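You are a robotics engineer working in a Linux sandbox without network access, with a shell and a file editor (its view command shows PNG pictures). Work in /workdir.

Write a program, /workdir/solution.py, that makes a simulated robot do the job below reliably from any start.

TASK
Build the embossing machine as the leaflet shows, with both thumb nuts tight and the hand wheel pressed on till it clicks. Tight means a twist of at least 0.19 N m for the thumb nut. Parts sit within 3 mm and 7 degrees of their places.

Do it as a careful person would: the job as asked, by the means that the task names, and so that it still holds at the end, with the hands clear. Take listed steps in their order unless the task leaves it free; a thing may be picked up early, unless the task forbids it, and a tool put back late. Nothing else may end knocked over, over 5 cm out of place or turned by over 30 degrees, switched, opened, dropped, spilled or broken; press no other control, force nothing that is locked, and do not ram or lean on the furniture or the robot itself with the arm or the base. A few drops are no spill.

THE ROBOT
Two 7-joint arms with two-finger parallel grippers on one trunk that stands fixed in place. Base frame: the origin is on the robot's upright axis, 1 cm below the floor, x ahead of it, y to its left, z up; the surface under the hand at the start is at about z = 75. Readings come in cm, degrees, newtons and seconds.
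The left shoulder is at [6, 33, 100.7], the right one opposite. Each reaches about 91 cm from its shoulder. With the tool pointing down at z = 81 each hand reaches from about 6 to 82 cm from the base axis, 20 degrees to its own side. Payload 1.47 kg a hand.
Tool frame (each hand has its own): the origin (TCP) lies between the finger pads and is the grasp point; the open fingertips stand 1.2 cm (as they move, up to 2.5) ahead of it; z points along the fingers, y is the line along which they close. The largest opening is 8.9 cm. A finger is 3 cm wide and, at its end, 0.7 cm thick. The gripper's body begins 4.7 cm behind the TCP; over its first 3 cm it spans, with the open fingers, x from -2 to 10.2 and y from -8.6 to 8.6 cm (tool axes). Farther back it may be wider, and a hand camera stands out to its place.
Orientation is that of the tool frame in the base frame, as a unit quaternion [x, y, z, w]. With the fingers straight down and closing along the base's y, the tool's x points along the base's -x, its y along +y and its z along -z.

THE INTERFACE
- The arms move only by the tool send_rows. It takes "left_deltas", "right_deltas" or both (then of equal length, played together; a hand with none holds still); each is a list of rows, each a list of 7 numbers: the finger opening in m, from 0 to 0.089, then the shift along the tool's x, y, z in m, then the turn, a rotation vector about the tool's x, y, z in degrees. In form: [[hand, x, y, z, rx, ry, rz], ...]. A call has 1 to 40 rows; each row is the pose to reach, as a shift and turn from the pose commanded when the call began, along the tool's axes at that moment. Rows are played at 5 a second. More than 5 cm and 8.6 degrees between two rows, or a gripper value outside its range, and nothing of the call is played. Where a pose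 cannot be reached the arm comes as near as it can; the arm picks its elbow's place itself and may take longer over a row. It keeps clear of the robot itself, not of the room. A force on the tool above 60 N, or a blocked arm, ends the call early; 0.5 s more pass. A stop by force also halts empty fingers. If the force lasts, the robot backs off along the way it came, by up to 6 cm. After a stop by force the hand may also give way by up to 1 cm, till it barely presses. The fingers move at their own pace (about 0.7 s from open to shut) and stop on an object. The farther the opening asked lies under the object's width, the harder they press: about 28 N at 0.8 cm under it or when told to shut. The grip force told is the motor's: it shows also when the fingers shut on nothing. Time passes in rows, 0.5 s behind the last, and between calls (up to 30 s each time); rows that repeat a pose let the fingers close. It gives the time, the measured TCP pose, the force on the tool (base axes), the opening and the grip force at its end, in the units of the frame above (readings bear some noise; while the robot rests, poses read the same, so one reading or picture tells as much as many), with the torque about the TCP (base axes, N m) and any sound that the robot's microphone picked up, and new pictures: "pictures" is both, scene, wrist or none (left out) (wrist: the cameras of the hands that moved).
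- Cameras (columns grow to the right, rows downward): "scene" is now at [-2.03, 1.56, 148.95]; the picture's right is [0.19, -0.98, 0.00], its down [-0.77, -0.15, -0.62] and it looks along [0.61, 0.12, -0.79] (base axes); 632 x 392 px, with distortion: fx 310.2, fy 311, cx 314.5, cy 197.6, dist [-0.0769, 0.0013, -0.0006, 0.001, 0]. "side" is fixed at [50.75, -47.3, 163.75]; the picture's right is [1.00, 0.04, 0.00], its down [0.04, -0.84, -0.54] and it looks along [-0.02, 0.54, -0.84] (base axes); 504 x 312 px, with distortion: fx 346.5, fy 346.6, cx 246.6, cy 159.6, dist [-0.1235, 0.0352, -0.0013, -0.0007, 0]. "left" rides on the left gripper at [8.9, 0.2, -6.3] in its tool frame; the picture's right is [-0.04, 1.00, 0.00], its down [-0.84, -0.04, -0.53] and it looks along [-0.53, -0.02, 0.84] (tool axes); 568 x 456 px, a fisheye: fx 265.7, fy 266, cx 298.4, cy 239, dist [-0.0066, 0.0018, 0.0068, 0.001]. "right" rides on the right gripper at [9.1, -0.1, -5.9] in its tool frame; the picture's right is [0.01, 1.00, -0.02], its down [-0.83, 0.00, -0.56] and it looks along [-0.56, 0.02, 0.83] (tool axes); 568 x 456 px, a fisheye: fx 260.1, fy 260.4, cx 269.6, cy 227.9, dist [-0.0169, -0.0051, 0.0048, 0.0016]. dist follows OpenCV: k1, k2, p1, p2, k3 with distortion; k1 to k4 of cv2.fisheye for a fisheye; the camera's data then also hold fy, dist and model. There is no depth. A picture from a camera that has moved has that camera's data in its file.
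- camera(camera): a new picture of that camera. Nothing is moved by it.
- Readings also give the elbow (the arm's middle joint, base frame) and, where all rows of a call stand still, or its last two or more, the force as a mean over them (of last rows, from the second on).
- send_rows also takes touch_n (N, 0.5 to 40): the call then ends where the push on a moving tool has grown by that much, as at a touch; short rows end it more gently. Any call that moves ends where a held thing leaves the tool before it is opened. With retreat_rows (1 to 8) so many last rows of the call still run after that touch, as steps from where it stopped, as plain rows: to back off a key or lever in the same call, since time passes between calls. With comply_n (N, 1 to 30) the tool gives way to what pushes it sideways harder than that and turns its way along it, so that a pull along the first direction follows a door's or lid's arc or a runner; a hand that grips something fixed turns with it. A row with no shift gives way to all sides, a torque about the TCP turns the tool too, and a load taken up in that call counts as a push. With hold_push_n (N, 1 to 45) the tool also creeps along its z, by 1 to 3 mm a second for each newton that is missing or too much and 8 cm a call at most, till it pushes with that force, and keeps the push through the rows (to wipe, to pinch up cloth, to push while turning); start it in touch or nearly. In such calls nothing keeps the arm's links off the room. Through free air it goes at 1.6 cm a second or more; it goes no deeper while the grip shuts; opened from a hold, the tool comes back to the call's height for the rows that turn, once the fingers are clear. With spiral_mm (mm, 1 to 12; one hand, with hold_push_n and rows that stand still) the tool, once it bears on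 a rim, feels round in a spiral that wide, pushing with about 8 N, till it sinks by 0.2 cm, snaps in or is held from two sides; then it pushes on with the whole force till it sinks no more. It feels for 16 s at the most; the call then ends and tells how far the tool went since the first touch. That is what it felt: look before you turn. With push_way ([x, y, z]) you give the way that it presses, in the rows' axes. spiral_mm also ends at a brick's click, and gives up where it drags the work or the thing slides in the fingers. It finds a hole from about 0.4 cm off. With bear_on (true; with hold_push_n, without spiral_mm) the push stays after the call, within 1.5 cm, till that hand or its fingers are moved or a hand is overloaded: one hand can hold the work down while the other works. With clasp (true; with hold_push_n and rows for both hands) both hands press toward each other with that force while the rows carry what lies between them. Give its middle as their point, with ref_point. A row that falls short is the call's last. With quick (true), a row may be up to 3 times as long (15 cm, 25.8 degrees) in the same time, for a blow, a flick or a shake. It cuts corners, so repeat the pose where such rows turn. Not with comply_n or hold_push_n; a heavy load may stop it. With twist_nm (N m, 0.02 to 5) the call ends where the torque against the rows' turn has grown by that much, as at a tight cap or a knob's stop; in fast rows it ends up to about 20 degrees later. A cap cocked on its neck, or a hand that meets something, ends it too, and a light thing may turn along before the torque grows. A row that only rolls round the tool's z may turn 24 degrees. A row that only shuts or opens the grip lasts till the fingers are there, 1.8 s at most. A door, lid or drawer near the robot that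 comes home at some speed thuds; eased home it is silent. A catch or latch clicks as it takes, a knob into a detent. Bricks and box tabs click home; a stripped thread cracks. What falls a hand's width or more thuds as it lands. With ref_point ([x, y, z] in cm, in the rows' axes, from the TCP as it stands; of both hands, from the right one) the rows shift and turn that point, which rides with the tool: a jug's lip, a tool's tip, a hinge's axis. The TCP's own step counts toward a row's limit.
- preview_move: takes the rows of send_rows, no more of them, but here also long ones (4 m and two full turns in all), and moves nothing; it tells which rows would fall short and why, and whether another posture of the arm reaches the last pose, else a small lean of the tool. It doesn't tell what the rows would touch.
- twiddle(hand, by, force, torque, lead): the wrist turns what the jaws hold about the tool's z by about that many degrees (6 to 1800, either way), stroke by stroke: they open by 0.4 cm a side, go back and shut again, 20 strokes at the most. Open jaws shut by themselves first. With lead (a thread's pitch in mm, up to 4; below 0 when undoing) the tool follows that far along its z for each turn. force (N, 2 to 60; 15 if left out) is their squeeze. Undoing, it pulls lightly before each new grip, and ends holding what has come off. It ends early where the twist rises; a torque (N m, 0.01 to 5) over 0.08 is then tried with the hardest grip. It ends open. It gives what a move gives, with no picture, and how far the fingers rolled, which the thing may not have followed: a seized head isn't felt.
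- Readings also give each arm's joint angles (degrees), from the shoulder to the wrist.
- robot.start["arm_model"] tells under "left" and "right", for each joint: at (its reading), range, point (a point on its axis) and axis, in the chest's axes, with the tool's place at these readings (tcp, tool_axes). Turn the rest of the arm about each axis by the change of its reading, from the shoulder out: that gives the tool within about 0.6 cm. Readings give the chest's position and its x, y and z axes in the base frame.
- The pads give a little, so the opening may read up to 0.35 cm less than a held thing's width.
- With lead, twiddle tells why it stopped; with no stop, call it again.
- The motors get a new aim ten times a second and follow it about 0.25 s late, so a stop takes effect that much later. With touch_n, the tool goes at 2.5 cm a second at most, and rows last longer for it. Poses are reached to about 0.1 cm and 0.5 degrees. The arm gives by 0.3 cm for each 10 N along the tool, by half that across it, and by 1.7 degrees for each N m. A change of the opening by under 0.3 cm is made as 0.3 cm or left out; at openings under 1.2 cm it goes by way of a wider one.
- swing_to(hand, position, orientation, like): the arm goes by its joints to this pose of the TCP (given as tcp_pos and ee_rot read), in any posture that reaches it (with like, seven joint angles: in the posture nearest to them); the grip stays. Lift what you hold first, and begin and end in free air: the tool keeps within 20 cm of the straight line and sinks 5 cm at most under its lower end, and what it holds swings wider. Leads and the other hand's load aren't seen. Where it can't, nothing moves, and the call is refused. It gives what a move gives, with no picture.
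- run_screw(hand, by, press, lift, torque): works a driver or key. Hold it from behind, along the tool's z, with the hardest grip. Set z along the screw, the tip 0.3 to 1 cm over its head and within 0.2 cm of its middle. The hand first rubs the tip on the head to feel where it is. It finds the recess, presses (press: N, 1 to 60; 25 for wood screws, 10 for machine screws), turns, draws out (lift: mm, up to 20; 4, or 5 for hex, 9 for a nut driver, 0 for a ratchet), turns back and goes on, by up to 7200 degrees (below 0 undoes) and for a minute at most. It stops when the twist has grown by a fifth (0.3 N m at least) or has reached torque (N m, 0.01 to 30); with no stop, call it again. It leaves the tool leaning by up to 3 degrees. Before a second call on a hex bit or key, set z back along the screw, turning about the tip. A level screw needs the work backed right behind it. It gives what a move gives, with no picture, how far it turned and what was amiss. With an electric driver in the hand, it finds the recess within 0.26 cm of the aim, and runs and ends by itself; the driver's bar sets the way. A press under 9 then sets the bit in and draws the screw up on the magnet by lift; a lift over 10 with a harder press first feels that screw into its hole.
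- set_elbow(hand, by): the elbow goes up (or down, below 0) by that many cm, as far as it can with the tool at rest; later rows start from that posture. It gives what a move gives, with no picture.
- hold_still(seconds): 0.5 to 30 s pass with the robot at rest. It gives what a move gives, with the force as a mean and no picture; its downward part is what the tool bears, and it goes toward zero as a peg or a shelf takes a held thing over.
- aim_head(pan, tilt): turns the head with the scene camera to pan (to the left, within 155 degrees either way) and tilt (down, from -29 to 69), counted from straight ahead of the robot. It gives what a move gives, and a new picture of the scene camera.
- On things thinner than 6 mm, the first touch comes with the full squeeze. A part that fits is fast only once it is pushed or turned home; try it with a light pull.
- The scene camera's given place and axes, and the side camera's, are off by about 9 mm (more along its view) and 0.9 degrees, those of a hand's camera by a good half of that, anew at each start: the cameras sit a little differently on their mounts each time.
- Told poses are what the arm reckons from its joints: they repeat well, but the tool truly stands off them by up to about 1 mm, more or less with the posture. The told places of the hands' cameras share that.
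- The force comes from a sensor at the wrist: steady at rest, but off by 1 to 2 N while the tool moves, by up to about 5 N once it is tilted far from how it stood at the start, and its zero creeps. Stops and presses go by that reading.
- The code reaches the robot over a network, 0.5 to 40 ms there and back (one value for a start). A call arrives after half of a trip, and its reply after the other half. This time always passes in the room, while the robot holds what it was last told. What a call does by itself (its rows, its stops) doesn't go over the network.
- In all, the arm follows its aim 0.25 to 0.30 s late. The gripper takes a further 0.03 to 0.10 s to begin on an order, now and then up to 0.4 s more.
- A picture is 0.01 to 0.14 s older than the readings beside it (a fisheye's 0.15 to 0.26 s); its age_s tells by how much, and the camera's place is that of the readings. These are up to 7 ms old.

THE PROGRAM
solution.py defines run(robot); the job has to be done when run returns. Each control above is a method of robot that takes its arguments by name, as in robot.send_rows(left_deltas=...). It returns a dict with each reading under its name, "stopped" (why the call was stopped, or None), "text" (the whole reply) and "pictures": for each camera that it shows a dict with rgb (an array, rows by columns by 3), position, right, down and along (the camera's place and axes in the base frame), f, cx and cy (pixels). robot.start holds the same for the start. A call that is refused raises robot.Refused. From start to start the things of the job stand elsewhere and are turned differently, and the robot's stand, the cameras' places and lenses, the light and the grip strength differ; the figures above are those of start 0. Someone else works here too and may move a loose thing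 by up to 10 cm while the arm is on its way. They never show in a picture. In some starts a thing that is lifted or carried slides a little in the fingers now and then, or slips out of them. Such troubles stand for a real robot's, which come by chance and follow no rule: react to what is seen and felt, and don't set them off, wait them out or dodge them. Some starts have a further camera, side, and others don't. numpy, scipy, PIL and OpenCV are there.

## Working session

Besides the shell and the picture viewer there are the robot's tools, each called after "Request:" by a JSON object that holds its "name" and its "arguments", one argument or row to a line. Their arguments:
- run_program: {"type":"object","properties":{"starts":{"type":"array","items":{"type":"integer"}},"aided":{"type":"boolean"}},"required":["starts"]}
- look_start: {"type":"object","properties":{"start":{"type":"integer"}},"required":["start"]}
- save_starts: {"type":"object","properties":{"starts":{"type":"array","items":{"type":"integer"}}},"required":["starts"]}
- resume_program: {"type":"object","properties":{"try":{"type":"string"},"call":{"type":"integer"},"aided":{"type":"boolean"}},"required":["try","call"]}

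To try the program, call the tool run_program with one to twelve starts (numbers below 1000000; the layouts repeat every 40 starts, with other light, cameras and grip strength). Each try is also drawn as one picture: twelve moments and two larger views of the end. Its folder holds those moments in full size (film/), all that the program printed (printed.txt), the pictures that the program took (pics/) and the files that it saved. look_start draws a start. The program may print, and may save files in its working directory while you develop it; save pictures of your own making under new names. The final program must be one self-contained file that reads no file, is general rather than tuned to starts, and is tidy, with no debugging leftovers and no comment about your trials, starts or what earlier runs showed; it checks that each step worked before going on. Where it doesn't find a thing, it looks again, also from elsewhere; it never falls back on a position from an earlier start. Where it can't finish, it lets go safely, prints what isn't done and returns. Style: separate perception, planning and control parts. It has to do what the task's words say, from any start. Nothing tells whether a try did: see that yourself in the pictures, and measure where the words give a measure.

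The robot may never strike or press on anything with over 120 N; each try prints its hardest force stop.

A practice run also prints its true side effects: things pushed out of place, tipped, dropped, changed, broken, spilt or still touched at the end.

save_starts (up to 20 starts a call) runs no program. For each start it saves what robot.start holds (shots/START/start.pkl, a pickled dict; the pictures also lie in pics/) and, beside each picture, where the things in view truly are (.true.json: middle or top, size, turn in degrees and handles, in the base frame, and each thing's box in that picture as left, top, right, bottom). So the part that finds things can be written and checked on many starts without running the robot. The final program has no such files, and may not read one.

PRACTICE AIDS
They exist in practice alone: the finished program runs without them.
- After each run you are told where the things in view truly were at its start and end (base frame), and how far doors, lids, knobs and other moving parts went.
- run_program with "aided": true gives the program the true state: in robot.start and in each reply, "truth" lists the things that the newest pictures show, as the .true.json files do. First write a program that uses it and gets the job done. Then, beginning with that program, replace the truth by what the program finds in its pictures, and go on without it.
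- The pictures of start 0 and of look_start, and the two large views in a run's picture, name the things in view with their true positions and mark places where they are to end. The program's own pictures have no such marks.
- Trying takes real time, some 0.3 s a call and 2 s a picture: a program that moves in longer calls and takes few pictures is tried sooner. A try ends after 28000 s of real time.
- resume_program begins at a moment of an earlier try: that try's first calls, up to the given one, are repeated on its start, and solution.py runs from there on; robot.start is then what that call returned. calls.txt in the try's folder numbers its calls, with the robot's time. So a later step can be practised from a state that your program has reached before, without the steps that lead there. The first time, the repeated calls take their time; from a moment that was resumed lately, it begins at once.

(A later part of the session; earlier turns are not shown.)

View /workdir/dev/m.png

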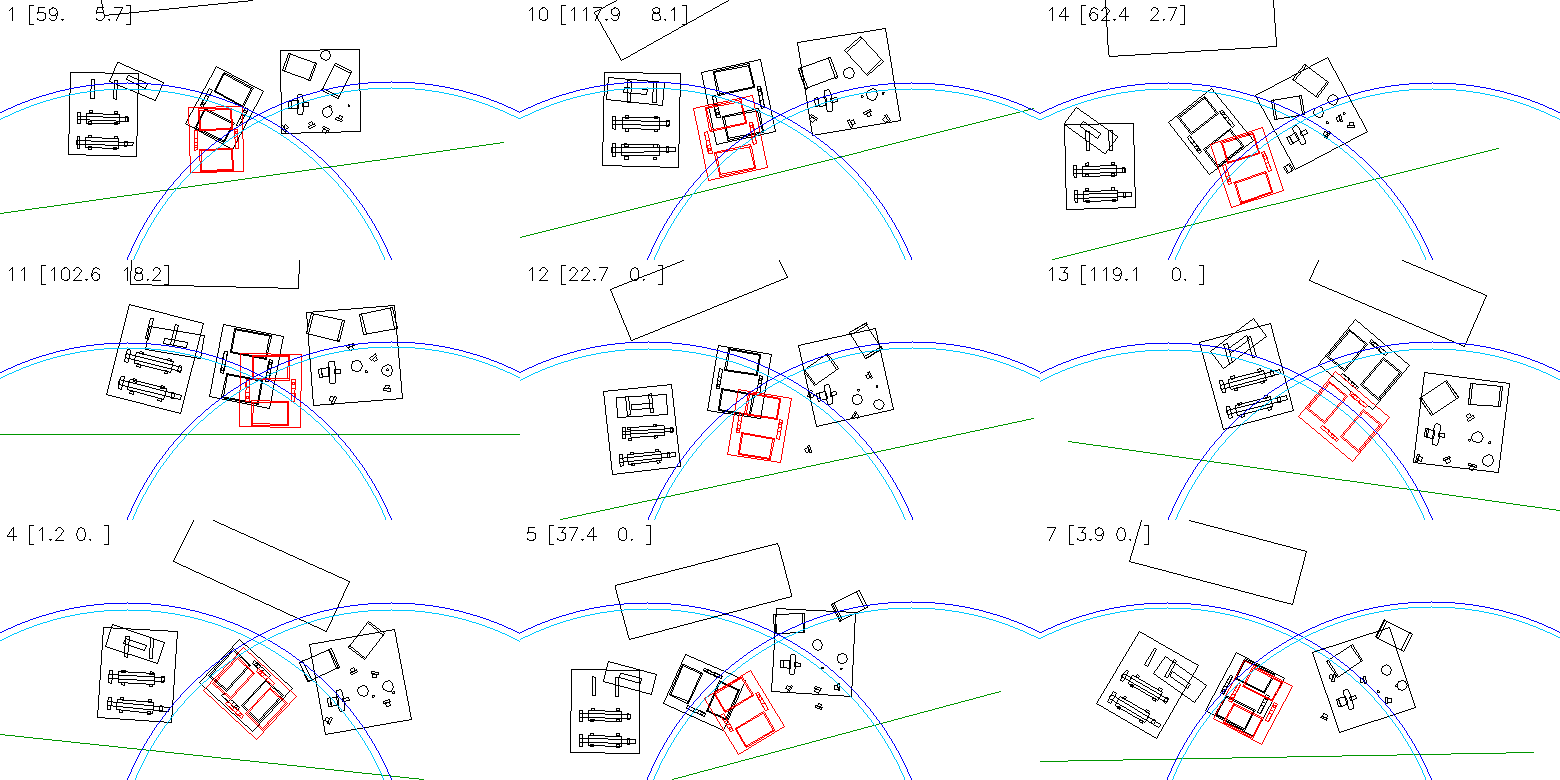

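```bash
cd /workdir && wc -l src/*.py dev/*.py dev/*.sh && cat src/a_geometry.py src/b_shapes.py
```

```text
   195 src/a_geometry.py
   134 src/b_shapes.py
   266 src/c_vision.py
   272 src/d_finding.py
   170 src/e_reach.py
   242 src/f_plans.py
   125 src/g_arm.py
   156 src/h_bench.py
   255 src/i_job.py
    41 dev/ba.py
    68 dev/base.py
    69 dev/dims.py
     8 dev/ed.py
    22 dev/ex1.py
    34 dev/ex2.py
    25 dev/fake.py
    33 dev/fit1.py
    20 dev/fit2.py
    49 dev/fit3.py
    13 dev/fit4.py
    52 dev/log.py
    12 dev/mont.py
    10 dev/moved.py
     9 dev/ov.py
    23 dev/p1.py
    18 dev/param.py
     5 dev/show.py
    13 dev/t1.py
     4 dev/t2.py
    13 dev/t3.py
    49 dev/t4.py
    14 dev/t5.py
    15 dev/t6.py
     9 dev/t7.py
    11 dev/tab.py
    31 dev/util.py
    76 dev/viz.py
     2 dev/build.sh
     4 dev/go.sh
     2 dev/last.sh
    19 dev/resume.sh
  2588 total
"""Builds the embossing machine from its kit, in the order of the leaflet.

Lengths are in cm, angles in degrees, poses are 4 x 4 matrices in the base frame.
The machine's own axes: x along the rollers from the gears to the hand wheel, y along the feed, z up.
"""
import itertools
from collections import namedtuple
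from functools import lru_cache

import cv2
import numpy as np
from scipy import ndimage
from scipy.spatial import ConvexHull, KDTree
from scipy.spatial.transform import Rotation

# =====================================================================================================
# Geometry: poses, solids and the shapes of the kit
# =====================================================================================================

inv = np.linalg.inv
norm = np.linalg.norm


def shift(x=0.0, y=0.0, z=0.0):
    pose = np.eye(4)
    pose[:3, 3] = x, y, z
    return pose


def turn(axis, degrees):
    i, j = {"x": (1, 2), "y": (2, 0), "z": (0, 1)}[axis]
    c, s = np.cos(np.radians(degrees)), np.sin(np.radians(degrees))
    pose = np.eye(4)
    pose[i, i], pose[i, j], pose[j, i], pose[j, j] = c, -s, s, c
    return pose


def from_step(step):
    """The pose of a shift and a rotation vector."""
    pose = shift(*step[:3])
    pose[:3, :3] = cv2.Rodrigues(np.radians(np.asarray(step[3:6], float)))[0]
    return pose


def to_step(pose):
    return np.r_[pose[:3, 3], Rotation.from_matrix(pose[:3, :3]).as_rotvec(degrees=True)]


def gap(a, b):
    """Distance and angle between two poses."""
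    step = to_step(inv(a) @ b)
    return norm(step[:3]), norm(step[3:])


def between(a, b, share):
    return a @ from_step(share * to_step(inv(a) @ b))


def carry(pose, points):
    return np.asarray(points, float) @ pose[:3, :3].T + pose[:3, 3]


def heading(pose):
    return np.degrees(np.arctan2(pose[1, 0], pose[0, 0]))


def tilt(pose):
    """The angle of the pose's z from the vertical, up or down."""
    return np.degrees(np.arccos(min(abs(pose[2, 2]), 1.0)))


def wrap(degrees, period=360.0):
    return (degrees + period / 2) % period - period / 2


def unit(vectors):
    return vectors / (norm(vectors, axis=-1, keepdims=True) + 1e-12)


def box(xs, ys, zs):
    return np.array(list(itertools.product(xs, ys, zs)), float)


def lathe(axis, profile, centre=(0.0, 0.0), sides=24):
    """Corners of a convex solid of revolution; the profile lists (place along the axis, radius)."""
    angles = 2 * np.pi * np.arange(sides) / sides
    rings = np.array([(h, centre[0] + r * np.cos(a), centre[1] + r * np.sin(a)) for h, r in profile for a in angles])
    return rings if axis == "x" else rings[:, [1, 2, 0]]


class Shape:
    """A union of convex solids, with points along its edges for matching against pictures."""

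    def __init__(self, solids, spacing, holes=()):
        self.solids, self.holes = solids, holes
        self.corners = np.vstack(solids)
        self.low, self.high = self.corners.min(0), self.corners.max(0)
        self.middle, self.radius = (self.low + self.high) / 2, norm(self.high - self.low) / 2
        hulls = [ConvexHull(corners) for corners in solids]
        faces = [np.unique(hull.equations.round(6), axis=0) for hull in hulls]
        self.faces = np.vstack(faces).astype(np.float32)
        self.first_face = np.cumsum([0] + [len(f) for f in faces[:-1]])
        edges = np.vstack([self._edge_points(hull, spacing) for hull in hulls])
        edges = np.vstack([edges[self._is_crease(edges)]] + [self._rim_points(*hole) for hole in holes])
        self.points, self.tangents, self.side_a, self.side_b = edges.transpose(1, 0, 2)
        self.sharp = (self.side_a * self.side_b).sum(1) < np.cos(np.radians(40))
        self.watched = np.ones(len(self.points), bool)
        surface = np.vstack([self.corners, self.points])
        self.probes = surface[np.unique(np.floor(surface / 0.45), axis=0, return_index=True)[1]]

    @staticmethod
    def _edge_points(hull, spacing):
        rows = []
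        for face, (corners, neighbours) in enumerate(zip(hull.simplices, hull.neighbors)):
            for k, other in enumerate(neighbours):
                side_a, side_b = hull.equations[face, :3], hull.equations[other, :3]
                if other > face and side_a @ side_b < 0.9999:
                    a, b = hull.points[np.delete(corners, k)]
                    count = max(1, round(norm(b - a) / spacing))
                    rows += [(a + (b - a) * (i + 0.5) / count, unit(b - a), side_a, side_b) for i in range(count)]
        return np.array(rows)

    def _is_crease(self, edges):
        """False for edges that are buried, or that are only the seam of two solids in a flat face."""
        points, tangents, side = edges[:, 0], edges[:, 1], edges[:, 2]
        across = np.cross(tangents, side)
        filled = sum(self.distance(points + 0.02 * (np.cos(a) * side + np.sin(a) * across)) < 1e-4
                     for a in np.radians([-95, -85, 0, 85, 95, 180]))
        return (filled < 3) | (filled == 4) | (filled == 5)

    @staticmethod
    def _rim_points(centre, radius):
        up = np.array([0.0, 0.0, 1.0])
        spokes = [np.array([np.cos(a), np.sin(a), 0.0]) for a in np.arange(16) * np.pi / 8]
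        return np.array([(centre + radius * spoke, np.cross(up, spoke), up, up - spoke) for spoke in spokes]) \
            / np.array([1, 1, 1, np.sqrt(2)])[:, None]

    def distance(self, points):
        """How far points lie outside the shape at least; below zero inside."""
        heights = points.astype(np.float32) @ self.faces[:, :3].T + self.faces[:, 3]
        return np.maximum.reduceat(heights, self.first_face, axis=1).min(1)

    def blocks(self, points, eye):
        """Whether the shape lies between each point and the eye."""
        near = points.astype(np.float32) @ self.faces[:, :3].T + self.faces[:, 3]
        far = self.faces[:, :3] @ eye.astype(np.float32) + self.faces[:, 3]
        with np.errstate(divide="ignore", invalid="ignore"):
            crossing = near / (near - far)
        enter = np.maximum.reduceat(np.where(near > 0, np.where(far > 0, 2, crossing), 0), self.first_face, axis=1)
        leave = np.minimum.reduceat(np.where((near <= 0) & (far > 0), crossing, 1), self.first_face, axis=1)
        return (enter < leave).any(1)

    def edges_seen(self, eye):
        """Indices of the edge points that show from the eye."""
        toward = eye - self.points
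        front_a, front_b = (toward * self.side_a).sum(1) > 0, (toward * self.side_b).sum(1) > 0
        index = np.flatnonzero(self.watched & np.where(self.sharp, front_a | front_b, front_a ^ front_b))
        lifted = self.points[index] + 0.03 * unit(toward[index]) + 0.003 * (self.side_a + self.side_b)[index]
        return index[~self.blocks(lifted, eye)]


class Body:
    """A shape at a place in the room."""

    def __init__(self, kind, pose, scale=1.0, shape=None):
        self.kind, self.pose, self.scale = kind, pose, scale
        self.shape = shape or kit_shape(kind)

    def at(self, pose):
        return Body(self.kind, pose, self.scale, self.shape)

    @property
    def placement(self):
        return self.pose @ np.diag([self.scale] * 3 + [1.0])

    @property
    def middle(self):
        return carry(self.placement, self.shape.middle)

    @property
    def radius(self):
        return self.scale * self.shape.radius

    @property
    def probes(self):
        return carry(self.placement, self.shape.probes)

    def distance(self, points):
        return self.scale * self.shape.distance(carry(inv(self.placement), points))

    def blocks(self, points, eye):
        back = inv(self.placement)
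        return self.shape.blocks(carry(back, points), carry(back, eye))


# The kit's measures at scale 1. The scale itself is measured in the pictures.
DECK, UPRIGHT_IN, UPRIGHT_OUT, SLOT_FOOT, UPRIGHT_TOP, STUD_TOP = 1.62, 5.0, 5.8, 3.95, 10.0, 11.8
STUD = np.array([5.4, 1.7])
POCKET_Y = 5.4
NUT_FLAT = 45
BOARD = 0.6
JOURNAL, BLOCK_HEIGHT, BRIDGE_PLATE, NUT_HEIGHT = 1.0, 1.95, 0.55, 1.5
LONG_SHAFT_END, SHORT_SHAFT_END, HUB_END = 8.2, 6.75, -2.25
BLOCK_SEAT, FLANGE_FACE, GEAR_FACE = 5.125, -0.175, 6.62
ROLLER_BOARD_KINDS = ("long roller", "short roller", "bridge")
COLOURS = {"frame": "purple", "wheel": "purple", "block": "brass", "nut": "dark", "roller board": "dark",
           "fittings board": "dark", "bridge": "white", "platform": "white"}
# Eight points that look dark, then eight that look lighter.
DARK_MARKS = {"nut": lathe("z", ((NUT_HEIGHT, 0.1), (NUT_HEIGHT, 0.75)), sides=8),
              **dict.fromkeys(("long roller", "short roller"), lathe("x", ((-6.27, 1.1), (6.3, 0.25)), sides=8))}


def frame_solids():
    solids = [box((-7.15, 7.15), (-8.66, 8.66), (0.0, DECK))]
    prong = ((0.55, SLOT_FOOT), (2.6, SLOT_FOOT), (2.6, UPRIGHT_TOP), (0.75, UPRIGHT_TOP), (0.55, UPRIGHT_TOP - 0.42))
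    for a in (-1, 1):
        upright, rim = (a * UPRIGHT_IN, a * UPRIGHT_OUT), (DECK, DECK + 0.55)
        solids.append(box(upright, (-2.6, 2.6), (DECK, SLOT_FOOT)))
        solids.append(lathe("z", ((UPRIGHT_TOP, 0.3), (STUD_TOP - 0.2, 0.3), (STUD_TOP, 0.12)), a * STUD, 12))
        for b in (-1, 1):
            solids.append(np.array([(x, b * y, z) for x in upright for y, z in prong]))
            solids.append(box((b * 4.08, b * 4.38), a * POCKET_Y + np.array([-2.58, 2.58]), rim))
            solids.append(box((-4.38, 4.38), a * POCKET_Y + b * np.array([2.58, 2.88]), rim))
    return solids


def roller_solids(shaft_end):
    pieces = ((-4.39, 4.39, 1.3, 32), (-6.75, shaft_end, 0.5, 16), (-GEAR_FACE, -5.92, 1.5, 20), (6.04, 6.62, 0.7, 20))
    return [lathe("x", ((a, radius), (b, radius)), sides=sides) for a, b, radius, sides in pieces]


def wheel_solids():
    return [lathe("x", ((HUB_END, 1.0), (-0.5, 1.0))),
            lathe("x", ((-0.5, 2.4), (-0.3, 2.6), (0.5, 2.6), (0.7, 2.4)), sides=36),
            lathe("x", ((0.7, 0.47), (2.23, 0.47)), (0.0, -1.82), 12)]


def roller_board_solids():
    cradles = [box((x - 0.4, x + 0.4), (y + side * 1.2, y + side * 1.8), (BOARD, 2.2))
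               for x in (-3.4, 3.4) for y in (-7.55, -0.9) for side in (-1, 1)]
    rails = [box((x - 0.4, x + 0.4), (4.1, 9.1), (BOARD, 1.4)) for x in (-3.0, 3.0)]
    return [box((-9.0, 9.0), (-11.0, 11.0), (0.05, BOARD))] + cradles + rails


def fittings_board_solids():
    pegs = [lathe("z", ((BOARD, 0.24), (1.4, 0.24)), (x, -4.0), 12) for x in (2.5, 7.5)]
    return [box((-10.5, 10.5), (-11.0, 11.0), (0.05, BOARD)), box((-8.6, -7.85), (-4.5, -2.5), (BOARD, 5.2))] + pegs


@lru_cache(None)
def kit_shape(kind):
    if kind == "bridge":
        solids = [box((-6.6, 6.6), (-2.7, 2.7), (0, BRIDGE_PLATE)), box((-2.73, 2.73), (-0.62, 0.62), (BRIDGE_PLATE, 2.38))]
        return Shape(solids, 0.25, [(np.r_[a * STUD, BRIDGE_PLATE], 0.35) for a in (-1, 1)])
    if kind == "nut":
        return Shape([lathe("z", ((0, 1.35), (NUT_HEIGHT, 1.35)), sides=360 // NUT_FLAT)], 0.15, [(np.r_[0, 0, NUT_HEIGHT], 0.33)])
    if kind == "shaft end":
        shape = Shape([lathe("x", ((SHORT_SHAFT_END, 0.5), (LONG_SHAFT_END, 0.5)), sides=16)], 0.1)
        shape.sharp[:] = False
        shape.watched = shape.points[:, 0] > SHORT_SHAFT_END + 0.3
        return shape
    solids, spacing = {
        "frame": (frame_solids(), 0.3),
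        "long roller": (roller_solids(LONG_SHAFT_END), 0.25),
        "short roller": (roller_solids(SHORT_SHAFT_END), 0.25),
        "block": ([box((-0.675, -0.18), (-0.89, 0.89), (0.05, 1.9)), box((-0.18, 0.675), (-0.48, 0.48), (0.05, 1.9))], 0.1),
        "platform": ([box((-3.99, 3.99), (-2.48, 2.48), (3.62, 3.97))]
                     + [box((a * 3.49, a * 3.99), (-2.48, 2.48), (0.05, 3.62)) for a in (-1, 1)], 0.25),
        "wheel": (wheel_solids(), 0.25),
        "roller board": (roller_board_solids(), 0.5),
        "fittings board": (fittings_board_solids(), 0.5),
        "leaflet": ([np.vstack([box((-21, 21), (-9.65, -9.0), (0,)), box((-21, 21), (3.6, 4.2), (26.4,))])], 1.0),
    }[kind]
    return Shape(solids, spacing)


def symmetries(kind, scale):
    """The turns after which a part looks the same."""
    if kind == "block":
        return [np.eye(4), shift(z=BLOCK_HEIGHT * scale) @ turn("x", 180)]
    if kind == "nut":
        return [over @ turn("z", yaw) for over in (np.eye(4), shift(z=NUT_HEIGHT * scale) @ turn("x", 180))
                for yaw in range(0, 360, NUT_FLAT)]
    if kind.endswith("roller"):
        return [turn("x", roll) for roll in range(-30, 31, 15)]
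    return [np.eye(4)] if kind == "wheel" else [np.eye(4), turn("z", 180)]


def finger_tip(opening):
    """How far the fingertips stand ahead of the TCP; they swing on links 5.5 cm long."""
    return np.sqrt(5.5 ** 2 - (opening / 2 - 0.9) ** 2) - 3.0


@lru_cache(None)
def pads_shape(opening):
    """The outline of the fingers' ends."""
    tip, solids = finger_tip(opening), []
    for side in (-1, 1):
        inner, outer, rib = side * (opening / 2 + np.array([0.02, 0.7, 1.35]))
        solids.append(np.vstack([box((-1.45, 1.45), (inner,), (tip - 3.9, tip - 0.07)),
                                 box((-1.62, 1.62), (outer,), (tip - 3.9, tip - 0.18))]))
        solids.append(box((-0.87, 0.87), ((inner + outer) / 2, rib), (tip - 3.9, tip - 1.15)))
    shape = Shape(solids, 0.12)
    shape.sharp[:] = False
    shape.watched = shape.points[:, 2] > tip - 3.2
    return shape


@lru_cache(None)
def hand_shape(opening, with_camera=True):
    """Fingers, links, housing, wrist, camera and bracket, in the tool's axes."""
    tip = finger_tip(opening)
    solids = [np.vstack([box((-2.2, 2.2), (-5.0, 5.0), (-4.7,)), box((-3.7, 3.7), (-4.4, 4.4), (-15.0,))]),
              lathe("z", ((-15.0, 4.5), (-30.0, 5.5)), sides=8)]
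    if with_camera:
        solids.append(box((7.5, 11.0), (-1.7, 1.7), (-9.2, -4.5)))
        solids.append(np.vstack([box((8.6,), (-0.8, 0.8), (-9.2, -6.0)), box((2.0,), (-0.8, 0.8), (-12.9, -6.0))]))
    for side in (-1, 1):
        def outward(*offsets):
            return side * (opening / 2 + np.array(offsets))
        solids.append(box((-1.52, 1.52), outward(0.0, 0.75), (tip - 4.0, tip)))
        solids.append(box((-0.9, 0.9), outward(0.3, 1.38), (tip - 4.0, tip - 1.05)))
        solids.append(np.vstack([box((-1.55, 1.55), outward(0.45, 1.5), (tip - 3.8,)),
                                 box((-1.55, 1.55), (side * 1.4, side * 2.6), (-7.3,))]))
        solids.append(np.vstack([box((-0.8, 0.8), outward(0.6, 1.4), (tip - 3.8,)),
                                 box((-0.8, 0.8), outward(1.0, 4.6), (tip - 6.4, tip - 7.6))]))
    return Shape(solids, 0.5)
```

```bash
cd /workdir && cat src/e_reach.py src/f_plans.py
```

```text
# =====================================================================================================
# Planning: what the arms can reach, and by which way
# =====================================================================================================

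TOOL_DOWN = turn("y", 180)
WIDE_OPEN = 8.9
CAMERA = np.array([9.0, 0.0, -6.1])


class Reach:
    """The kinematics of one arm. The third joint, which swivels the elbow, is chosen; the others follow."""

    SWIVELS = (0, 20, -20, 40, -40, 60, -60)
    SOLVED = [0, 1, 3, 4, 5, 6]

    def __init__(self, model, chest):
        self.home = np.array(model["at"])
        self.limits = np.array(model["range"])
        self.points = carry(chest, model["point"])
        self.axes = unit(np.array(model["axis"]) @ chest[:3, :3].T)
        tool = shift(*model["tcp"])
        tool[:3, :3] = Rotation.from_matrix(np.array(model["tool_axes"]).T).as_matrix()
        self.tool = chest @ tool
        self.shoulder, elbow, wrist = self.points[[0, 3, 5]]
        self.length = norm(elbow - self.shoulder) + norm(wrist - elbow)
        wrist = carry(inv(self.tool), wrist)
        self.wrist_aside, self.wrist_behind = np.hypot(*wrist[:2]), -wrist[2]
        self.roll_sense = np.sign(self.axes[6] @ self.tool[:3, 2])

    def slack(self, pose):
        """How much shorter than the stretched arm the way from shoulder to wrist is."""
        shoulder = (self.shoulder - pose[..., :3, 3])[..., None, :] @ pose[..., :3, :3]
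        x, y, z = np.moveaxis(shoulder[..., 0, :], -1, 0)
        return self.length - np.hypot(np.hypot(x, y) - self.wrist_aside, z + self.wrist_behind)

    def bearing(self, point):
        return np.degrees(np.arctan2(point[1] - self.shoulder[1], point[0] - self.shoulder[0]))

    def _chain(self, joints):
        """Tool poses and Jacobians for rows of joint angles."""
        count = len(joints)
        total, origins, axes = np.tile(np.eye(4), (count, 1, 1)), [], []
        for point, axis, angle in zip(self.points, self.axes, np.radians(joints - self.home).T):
            origins.append(total[:, :3, :3] @ point + total[:, :3, 3])
            axes.append(total[:, :3, :3] @ axis)
            link = np.tile(np.eye(4), (count, 1, 1))
            link[:, :3, :3] = Rotation.from_rotvec(angle[:, None] * axis).as_matrix()
            link[:, :3, 3] = point - link[:, :3, :3] @ point
            total = total @ link
        total, origins, axes = total @ self.tool, np.stack(origins, 1), np.stack(axes, 1)
        return total, np.concatenate([np.cross(axes, total[:, None, :3, 3] - origins), 20 * axes], 2).swapaxes(1, 2)

    def poses(self, joints):
        return self._chain(np.atleast_2d(joints))[0]

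    def solve(self, targets, seeds):
        """Joint angles near the seeds for the target poses, and whether each was reached."""
        joints = np.array(seeds, float)
        for _ in range(25):
            poses, jacobians = self._chain(joints)
            off = Rotation.from_matrix(targets[..., :3, :3] @ poses[:, :3, :3].swapaxes(1, 2)).as_rotvec()
            miss = np.hstack([targets[..., :3, 3] - poses[:, :3, 3], 20 * off])
            reached = norm(miss, axis=1) < 0.05
            if reached.all():
                break
            slope = jacobians[:, :, self.SOLVED]
            step = np.linalg.solve(slope.swapaxes(1, 2) @ slope + 0.3 * np.eye(6), slope.swapaxes(1, 2) @ miss[..., None])
            step = np.degrees(step[..., 0])
            joints[:, self.SOLVED] += step / np.maximum(1, abs(step).max(1, keepdims=True) / 25)
        return joints, reached

    def strain(self, joints):
        """How awkward postures are; infinite near a joint's limit."""
        room = np.minimum(joints - self.limits[:, 0], self.limits[:, 1] - joints).min(1)
        cost = (abs(joints[:, 2]) / 40 + (np.maximum(0, 30 - room) / 14) ** 2
                + (np.maximum(0, 25 - joints[:, 5]) / 12) ** 2 + (np.maximum(0, 55 - joints[:, 3]) / 15) ** 2)
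        return np.where((room > 9) & (joints[:, 3] > 33) & (joints[:, 5] > 5), cost, np.inf)

    def posture(self, poses):
        """The least awkward joint angles at the first pose from which the arm can go on through the others."""
        bearing = self.bearing(carry(poses[0], (0, 0, -self.wrist_behind)))
        seeds = np.array([(bearing * self.axes[0, 2] - 0.7 * s, 40, s, 85, 0, 70, 0) for s in self.SWIVELS])
        seeds[:, 6] = [heading(inv(pose) @ poses[0]) * self.roll_sense for pose in self.poses(seeds)]
        first, reached = self.solve(poses[0], seeds)
        joints = first = wrap(first)
        cost = np.where(reached, self.strain(first), np.inf)
        for pose in poses[1:]:
            if np.isfinite(cost).any():
                joints, reached = self.solve(pose, joints)
                cost = np.maximum(cost, np.where(reached, self.strain(joints), np.inf))
        return first[cost.argmin()], cost.min()

    def raised(self, pose, height):
        """The pose lifted, and drawn toward the shoulder as far as reaching it then needs."""
        pose = shift(z=height) @ pose
        inward = unit(np.r_[(self.shoulder - pose[:3, 3])[:2], 0])
        for _ in range(30):
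            if self.slack(pose) < 2.0:
                pose = shift(*inward) @ pose
        return pose


def hand_at(pose, opening):
    return Body("hand", pose, shape=hand_shape(round(opening, 1)))


def clearance(movers, obstacles, floor=-np.inf, enough=3.0):
    """The least distance of the movers from the obstacles and the floor, up to what is enough."""
    least = enough
    for mover in movers:
        probes = mover.probes
        least = min(least, probes[:, 2].min() - floor)
        for obstacle in obstacles:
            if norm(mover.middle - obstacle.middle) > mover.radius + obstacle.radius + enough:
                continue
            close = probes[norm(probes - obstacle.middle, axis=1) < obstacle.radius + max(least, 0) + 3]
            distances = obstacle.distance(close) if len(close) else np.array([np.inf])
            if distances.min() < max(least, 0) + 3:
                least = min(least, distances.min(), mover.distance(obstacle.probes).min())
    return least


def plan_way(reach, start, start_joints, goal, goal_joints, room, lowest):
    """Tool poses from the start to the goal, as near the lowest level as room(pose), the clearance at a pose, allows."""
    best, ends = None, (min(room(start), 3.0), min(room(goal), 3.0))
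    lowest = max(lowest, min(start[2, 3], goal[2, 3]))
    for level in lowest + np.array([0, 4, 8, 12, 16, 20, 25]):
        stops = [(start, start_joints), (goal, goal_joints)]
        for pose, joints in list(stops):
            if level > pose[2, 3] + 1:
                above = reach.raised(pose, level - pose[2, 3])
                stops.insert(-1, (above, reach.solve(above, [joints])[0][0]))
        way = []
        for (a, a_joints), (b, b_joints) in zip(stops, stops[1:]):
            shares = np.linspace(0, 1, int(max(abs(b_joints - a_joints).max() / 6, gap(a, b)[0] / 2)) + 2)
            poses = reach.poses(a_joints + shares[:, None] * (b_joints - a_joints))
            way += [pose @ between(inv(poses[0]) @ a, inv(poses[-1]) @ b, share)
                    for pose, share in zip(poses[1:], shares[1:])]
        spare = min(room(pose) - min(2.9, *(min(end, 0.7 * end) + 0.15 * gap(pose, place)[0] - 0.05
                                            for end, place in zip(ends, (start, goal)))) for pose in way)
        if best is None or spare > best[0]:
            best = spare, way
        if spare >= 0:
            break
    return best[1]


def plan_view(reach, joints, target, room, distance, earlier=(), slant=15.0, leaning=0.0):
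    """A tool pose, with its posture, from which the hand's camera sees the target.

    The line of sight is to be about so long and so slanted, and unlike those from the earlier eyes.
    """
    bearing, options = reach.bearing(target), []
    for spin, lean, aside, farther in itertools.product(range(30, 331, 30), (-15, 0, 15, 30, 45), (5, 18, 32), (0, 3, 7)):
        axes = turn("z", bearing) @ turn("y", -lean) @ turn("z", spin) @ TOOL_DOWN
        sight = (axes @ turn("y", -aside))[:3, 2]
        pose = shift(*(target - (distance + farther) * sight)) @ axes @ shift(*-CAMERA)
        alike = max([sight @ unit(target - eye) for eye in earlier], default=0.0)
        cost = (abs(np.degrees(np.arccos(-sight[2])) - slant) / 10 + abs(lean - leaning) / 15 + farther / 3 + abs(aside - 22) / 25
                + abs(spin - 180 + reach.roll_sense * joints[6]) / 150 + max(0.0, 40 - np.degrees(np.arccos(min(alike, 1.0)))) / 8)
        if reach.slack(pose) > 1.0:
            options.append((cost, pose))
    for _, pose in sorted(options, key=lambda option: option[0]):
        if room(pose) > 2.0:
            posture, strain = reach.posture([pose])
            if strain < 3:
                return pose, posture
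    return None


# A seat lists the poses, in the frame's axes, in which a part sits right, and the offsets along its way in.
Seat = namedtuple("Seat", "name kind poses way")
# A grasp gives the tool's pose in the part's axes.
Grasp = namedtuple("Grasp", "hold width cost")
Transfer = namedtuple("Transfer", "side grasp opening goal cost")

LOWER_AXIS, WHEEL_SEAT = 4.6, 8.87


def leaflet_seats(scale):
    """The seats of all parts, in the order of the leaflet."""
    def seat(name, kind, place, turns, *way):
        return Seat(name, kind, [shift(*scale * np.array(place)) @ spin for spin in turns], scale * np.array(way))

    def spins(axis, angles):
        return [turn(axis, angle) for angle in angles]

    # A roller's gear and a block's flange go down beside the upright, and only then up against it.
    seats, ends = [], (("gear", -1), ("wheel", 1))
    for kind, level, axis in (("long roller", "lower", LOWER_AXIS), ("short roller", "upper", LOWER_AXIS + JOURNAL + BLOCK_HEIGHT)):
        top = UPRIGHT_TOP - axis
        seats.append(seat(kind, kind, (0, 0, axis), spins("x", range(-60, 61, 15)),
                          (-0.35, 0, top + 2.2), (-0.35, 0, top + 0.85), (0.05, 0, top + 0.8)))
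        seats += [seat(f"{level} bearing block at the {end} end", "block", (a * BLOCK_SEAT, 0, axis + JOURNAL / 2), spins("z", [90 - 90 * a]),
                       (-a * 0.2, 0, top + 0.3), (-a * 0.2, 0, top - 1.25), (a * 0.08, 0, top - 1.3)) for end, a in ends]
    seats.append(seat("top bridge", "bridge", (0, 0, UPRIGHT_TOP), spins("z", (0, 180)), (0, 0, 2.6)))
    seats += [seat(f"thumb nut at the {end} end", "nut", (*a * STUD, UPRIGHT_TOP + BRIDGE_PLATE),
                   spins("z", range(0, 360, NUT_FLAT)), (0, 0, 2.0)) for end, a in ends]
    seats += [seat(f"{which} feed platform", "platform", (0, a * POCKET_Y, DECK), spins("z", (0, 180)),
                   (0, a * 1.2, 1.8), (0, 0, 1.2)) for which, a in (("rear", 1), ("front", -1))]
    return seats + [seat("hand wheel", "wheel", (WHEEL_SEAT, 0, LOWER_AXIS), [np.eye(4)], (2.4, 0, 0))]


def pinches(point, width, depths, leans, turns=(np.eye(4),), cost=0.0, aside=0.0):
    """Grasps that close on a point along y, from above or leaning about y, with the camera on either side.

    The fingertips pass the point by one of the depths, the first preferred; the pads' middle lies so far aside.
    """
    return [Grasp(shift(*point) @ spin @ turn("y", lean) @ shift(aside) @ turn("z", flip) @ TOOL_DOWN
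                  @ shift(z=depth - finger_tip(width)), width, cost + 2 * abs(depth - depths[0]))
            for spin, lean, flip, depth in itertools.product(turns, leans, (0, 180), depths)]


@lru_cache(None)
def seating_grasps(kind, scale):
    """The grasps in which a part can go into its seat."""
    leans, across = range(-40, 41, 10), [turn("z", 90)]
    if kind.endswith("roller"):
        return pinches((0, 0, 0), 2.6 * scale, (1.0, 0.6), range(-30, 31, 10), [turn("x", roll) for roll in range(-30, 31, 15)])
    if kind == "block":
        return [grasp for lean in (3, 8, 13) for grasp in pinches(
            (FLANGE_FACE * scale - 0.1, 0, 0.65 + 3 * np.sin(np.radians(lean))), 1.8 * scale, (0,), [-lean], aside=-1.5)]
    if kind == "bridge":
        return (pinches((0, 0, 1.9 * scale), 1.25 * scale, (0.9, 0.6, 0.3), leans)
                + pinches((0, 0, 1.9 * scale), 5.5 * scale, (0.9, 0.6, 0.3), leans, across, 1.0))
    if kind == "nut":
        return pinches((0, 0, 0.9 * scale), 2.5 * scale, (0.5,), [0], [turn("z", yaw) for yaw in range(0, 180, NUT_FLAT)])
    if kind == "platform":
        return pinches((0, 0, 3.3 * scale), 8.0 * scale, (0.9,), leans, across)
    return pinches((0.1 * scale, 0, 0), 5.2 * scale, (1.0,), range(10, 41, 10))


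@lru_cache(None)
def moving_grasps(kind, scale):
    """The grasps in which a part can be put down elsewhere."""
    all_round, grasps = range(-180, 180, 15), list(seating_grasps(kind, scale))
    if kind == "block":
        middle = (0, 0, 1.1 * scale)
        grasps += pinches(middle, 1.8 * scale, (0.5, 0.1, -0.3, -0.6), all_round)
        grasps += pinches(middle, 1.35 * scale, (0.5, 0.1, -0.3), all_round, [turn("z", 90)])
    if kind == "nut":
        grasps += pinches((0, 0, 0.75 * scale), 2.5 * scale, (0.3, 0.0, -0.3, -0.6), all_round,
                          [turn("z", yaw) for yaw in range(0, 180, NUT_FLAT)])
    if kind == "platform":
        grasps += pinches((0, 0, 3.8 * scale), 5.0 * scale, (1.2,), all_round, cost=0.5)
    return grasps


def way_out(part):
    """The poses through which a part leaves its place: up, and a wheel first off its peg."""
    if part.kind == "wheel" and abs(part.pose[2, 0]) < 0.3:
        return [shift(z=0.05) @ part.pose @ shift(3.3 * part.scale), shift(z=2) @ part.pose @ shift(3.3 * part.scale)]
    return [shift(z=2.5) @ part.pose]


def backed_off(tool, part):
    """The tool drawn back until its fingers are clear of the part."""
    return tool @ shift(z=-(5.0 if part.kind == "wheel" else 3.5))


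class Planner:
    """Chooses arms, grasps and places."""

    def __init__(self, world, reaches):
        self.world, self.reaches = world, reaches

    def room(self, tool, opening, obstacles):
        return clearance([hand_at(tool, opening)], obstacles, self.world.table, 1.0)

    def picking(self, side, part, grasp):
        """What it costs to take the part in this grasp, and how wide the fingers open for it."""
        tool, obstacles = part.pose @ grasp.hold, self.world.things(but=part)
        way = [backed_off(tool, part), between(backed_off(tool, part), tool, 0.5), tool]
        best = np.inf, None
        for play, cost in ((1.4, 0.0), (0.7, 1.0)):
            opening = min(grasp.width + play, WIDE_OPEN)
            room = self.room(tool, opening, obstacles)
            if room > 0.1 and cost < best[0] and self.room(tool, opening, [part]) > 0.03:
                room = min(room, *(self.room(pose, opening, obstacles) for pose in way[:2]))
                if room > 0.1:
                    best = min(best, (cost + 10 * max(0.0, 0.3 - room), opening))
        if best[1] is None:
            return best
        return best[0] + self.reaches[side].posture(way + [pose @ grasp.hold for pose in way_out(part)])[1], best[1]

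    def placing(self, side, part, grasp, way):
        """What it costs to bring the part along the way and let go at its end."""
        tools, obstacles = [pose @ grasp.hold for pose in way], self.world.things(but=part)
        opening = min(grasp.width + 0.7, WIDE_OPEN)
        room = self.room(tools[-1], opening, obstacles)
        if room < 0.05:
            return np.inf
        tools.append(backed_off(tools[-1], part))
        room = min(room, self.room(tools[0], opening, obstacles), self.room(tools[-1], opening, obstacles))
        hidden = any(obstacle.blocks(part.at(way[0]).middle[None], carry(tools[0], CAMERA))[0] for obstacle in obstacles)
        return 6 * max(0.0, 0.5 - room) + 4 * hidden + self.reaches[side].posture(tools)[1] if room > 0.05 else np.inf

    def transfer(self, part, grasps, goals, offsets, patience=40):
        """The best arm, grasp and goal for bringing the part to one of the goals, by way of the offsets."""
        holds, options = np.array([grasp.hold for grasp in grasps]), []
        for side, reach in self.reaches.items():
            picks, places = part.pose @ holds, np.array(goals)[:, None] @ holds
            slack = np.minimum(reach.slack(picks), np.minimum(reach.slack(places), reach.slack(shift(*offsets[0]) @ places)))
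            lean = np.degrees(np.arccos(np.clip(-picks[:, 2, 2], -1, 1))), np.degrees(np.arccos(np.clip(-places[..., 2, 2], -1, 1)))
            cost = (lean[0] / 20) ** 2 + (lean[1] / 15) ** 2 + [grasp.cost for grasp in grasps] + 1 / np.maximum(slack, 0.3)
            fit = (slack > 0.4) & (np.maximum(*lean) < 62)
            options += [(cost[n, k], side, k, n) for n, k in zip(*np.nonzero(fit))]
        best, picking = None, {}
        for cost, side, k, n in sorted(options):
            if best and (cost > best.cost or patience <= 0):
                break
            if (side, k) not in picking:
                picking[side, k] = self.picking(side, part, grasps[k])
            effort, opening = picking[side, k]
            if np.isfinite(effort):
                patience -= 1
                effort += self.placing(side, part, grasps[k], [shift(*offset) @ goals[n] for offset in offsets] + [goals[n]])
                if np.isfinite(effort) and (best is None or cost + effort < best.cost):
                    best = Transfer(side, grasps[k], opening, n, cost + effort)
        return best

    def to_seat(self, part, seat, patience=40):
        frame = self.world.frame.pose
        return self.transfer(part, seating_grasps(part.kind, part.scale), [frame @ pose for pose in seat.poses],
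                             seat.way @ frame[:3, :3].T, patience)

    def free_spots(self, part):
        """Level places with room for the part, those first that both arms reach well."""
        world, girth = self.world, part.scale * norm(part.shape.corners[:, :2], axis=1).max()
        places = grid(45, 1.5) + (55, 0, 0)
        places = places[world.inside_edge(places) > girth + 2.5]
        places[:, 2] = world.ground(places)
        ring = lathe("z", ((0, girth + 0.7),), sides=8)
        level = np.all([world.ground(places + offset) == places[:, 2] for offset in ring], axis=0)
        crowd = np.vstack([thing.probes for thing in world.things(but=part)])
        room = np.full(len(places), np.inf)
        for height in np.unique(places[:, 2]):
            here = places[:, 2] == height
            room[here] = KDTree(crowd[crowd[:, 2] > height + 0.3, :2]).query(places[here, :2])[0] - girth
        tools = np.array([shift(*place) @ shift(z=4) @ TOOL_DOWN for place in places])
        slacks = np.array([reach.slack(tools) for reach in self.reaches.values()])
        merit = 2 * np.minimum(room, 3.0) + np.clip(slacks, -8, 3).sum(0) - norm(places - part.middle, axis=1) / 15
        spots = []
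        for k in np.argsort(-merit):
            if level[k] and room[k] > 0.8 and slacks[:, k].max() > 1 and all(norm(places[k] - spot) > 5 for spot in spots):
                spots.append(places[k])
        return spots[:8]

    def to_better_place(self, part, seat):
        """A transfer to a free spot from which the part can be seated, with its goal; failing that, to any spot."""
        world, fallback = self.world, None
        foot = -part.scale * part.shape.low[2] if part.kind.endswith("roller") else 0.0
        for spot in self.free_spots(part):
            goals = [shift(*spot) @ shift(z=foot) @ turn("z", yaw) for yaw in range(0, SEARCHES[search_kind(part.kind)][4], 30)]
            loose, world.loose = world.loose, [other for other in world.loose if other is not part]
            onward = ranked((goal, -plan.cost) for goal in goals if (plan := self.to_seat(part.at(goal), seat, 0)))
            world.loose = loose
            choice = [goal for goal, merit in onward if merit > onward[0][1] - 1.5] or goals
            choice = [goal @ same for goal in choice for same in symmetries(part.kind, part.scale)]
            plan = (onward or not fallback) and self.transfer(part, moving_grasps(part.kind, part.scale), choice, [(0, 0, 2.0)])
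            if plan and onward:
                return plan, choice[plan.goal]
            if plan:
                fallback = plan, choice[plan.goal]
        return fallback

    def station_cost(self, poses, seats):
        """How badly the arms reach the seats with the frame at each of the poses."""
        cost = np.zeros(len(poses))
        for seat in seats:
            place = seat.poses[0][:3, 3]
            hand = shift(*place) @ shift(z=max(seat.way[0, 2], 3.0) + 3.0)
            leans = {"platform": turn("x", -10 * np.sign(place[1])), "wheel": turn("y", 25)}
            tools = poses @ hand @ leans.get(seat.kind, np.eye(4)) @ TOOL_DOWN
            short = {side: np.maximum(0, 2.0 - reach.slack(tools)) for side, reach in self.reaches.items()}
            owner = "left" if seat.kind in ROLLER_BOARD_KINDS else "right"
            cost += 3 * np.minimum(*short.values()) + 0.6 * np.minimum(short[owner], 2.0)
            if seat.kind == "wheel":
                brace = poses @ shift(-place[0], 0, 10) @ turn("y", -25) @ TOOL_DOWN
                cost += 3 * short["right"] + 3 * np.maximum(0, 2.0 - self.reaches["left"].slack(brace))
        return cost

    def station(self, seats):
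        """A better pose to which the frame can slide, so that the arms reach these seats; None if it stands well."""
        world, frame = self.world, self.world.frame
        moves = np.array(list(itertools.product(range(-20, 9), range(-16, 17), range(-50, 51, 5))), float)
        poses = np.array([shift(x, y) @ frame.pose @ turn("z", yaw) for x, y, yaw in moves])
        cost = self.station_cost(poses, seats) + norm(moves[:, :2], axis=1) / 20 + abs(moves[:, 2]) / 60
        bound = self.station_cost(frame.pose[None], seats)[0] - 0.7
        crowd = np.vstack([thing.probes for thing in [world.leaflet] + world.boards + world.loose])
        crowd = crowd[(crowd[:, 2] < world.table + 6) & (norm(crowd - frame.middle, axis=1) < 40)]
        half, corners = frame.scale * frame.shape.high[:2], frame.scale * frame.shape.solids[0]

        def room(pose):
            return min((abs(carry(inv(pose), crowd)[:, :2]) - half).max(1).min(), world.inside_edge(carry(pose, corners)).min() - 0.5)

        for k in np.argsort(cost):
            if cost[k] > bound:
                break
            if room(poses[k]) > 1.0 and all(room(between(frame.pose, poses[k], share)) > min(0.6, room(frame.pose) - 0.1)
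                                            for share in np.linspace(0.1, 0.9, 9)):
                return poses[k]
        return None

    def frame_slide(self, goal):
        """The transfer that slides the frame to the goal, held by the top of an upright or by the bridge's handle."""
        world, scale = self.world, self.world.scale
        grasps = [grasp for a in (-1, 1) for grasp in pinches(
            (a * STUD[0] * scale, -a * 0.9 * scale, 9.0 * scale), 0.8 * scale, (0.9, 0.5), range(-40, 41, 10), [turn("z", 90)])]
        return self.transfer(world.frame, grasps, [goal], [(0, 0, 0)])
```

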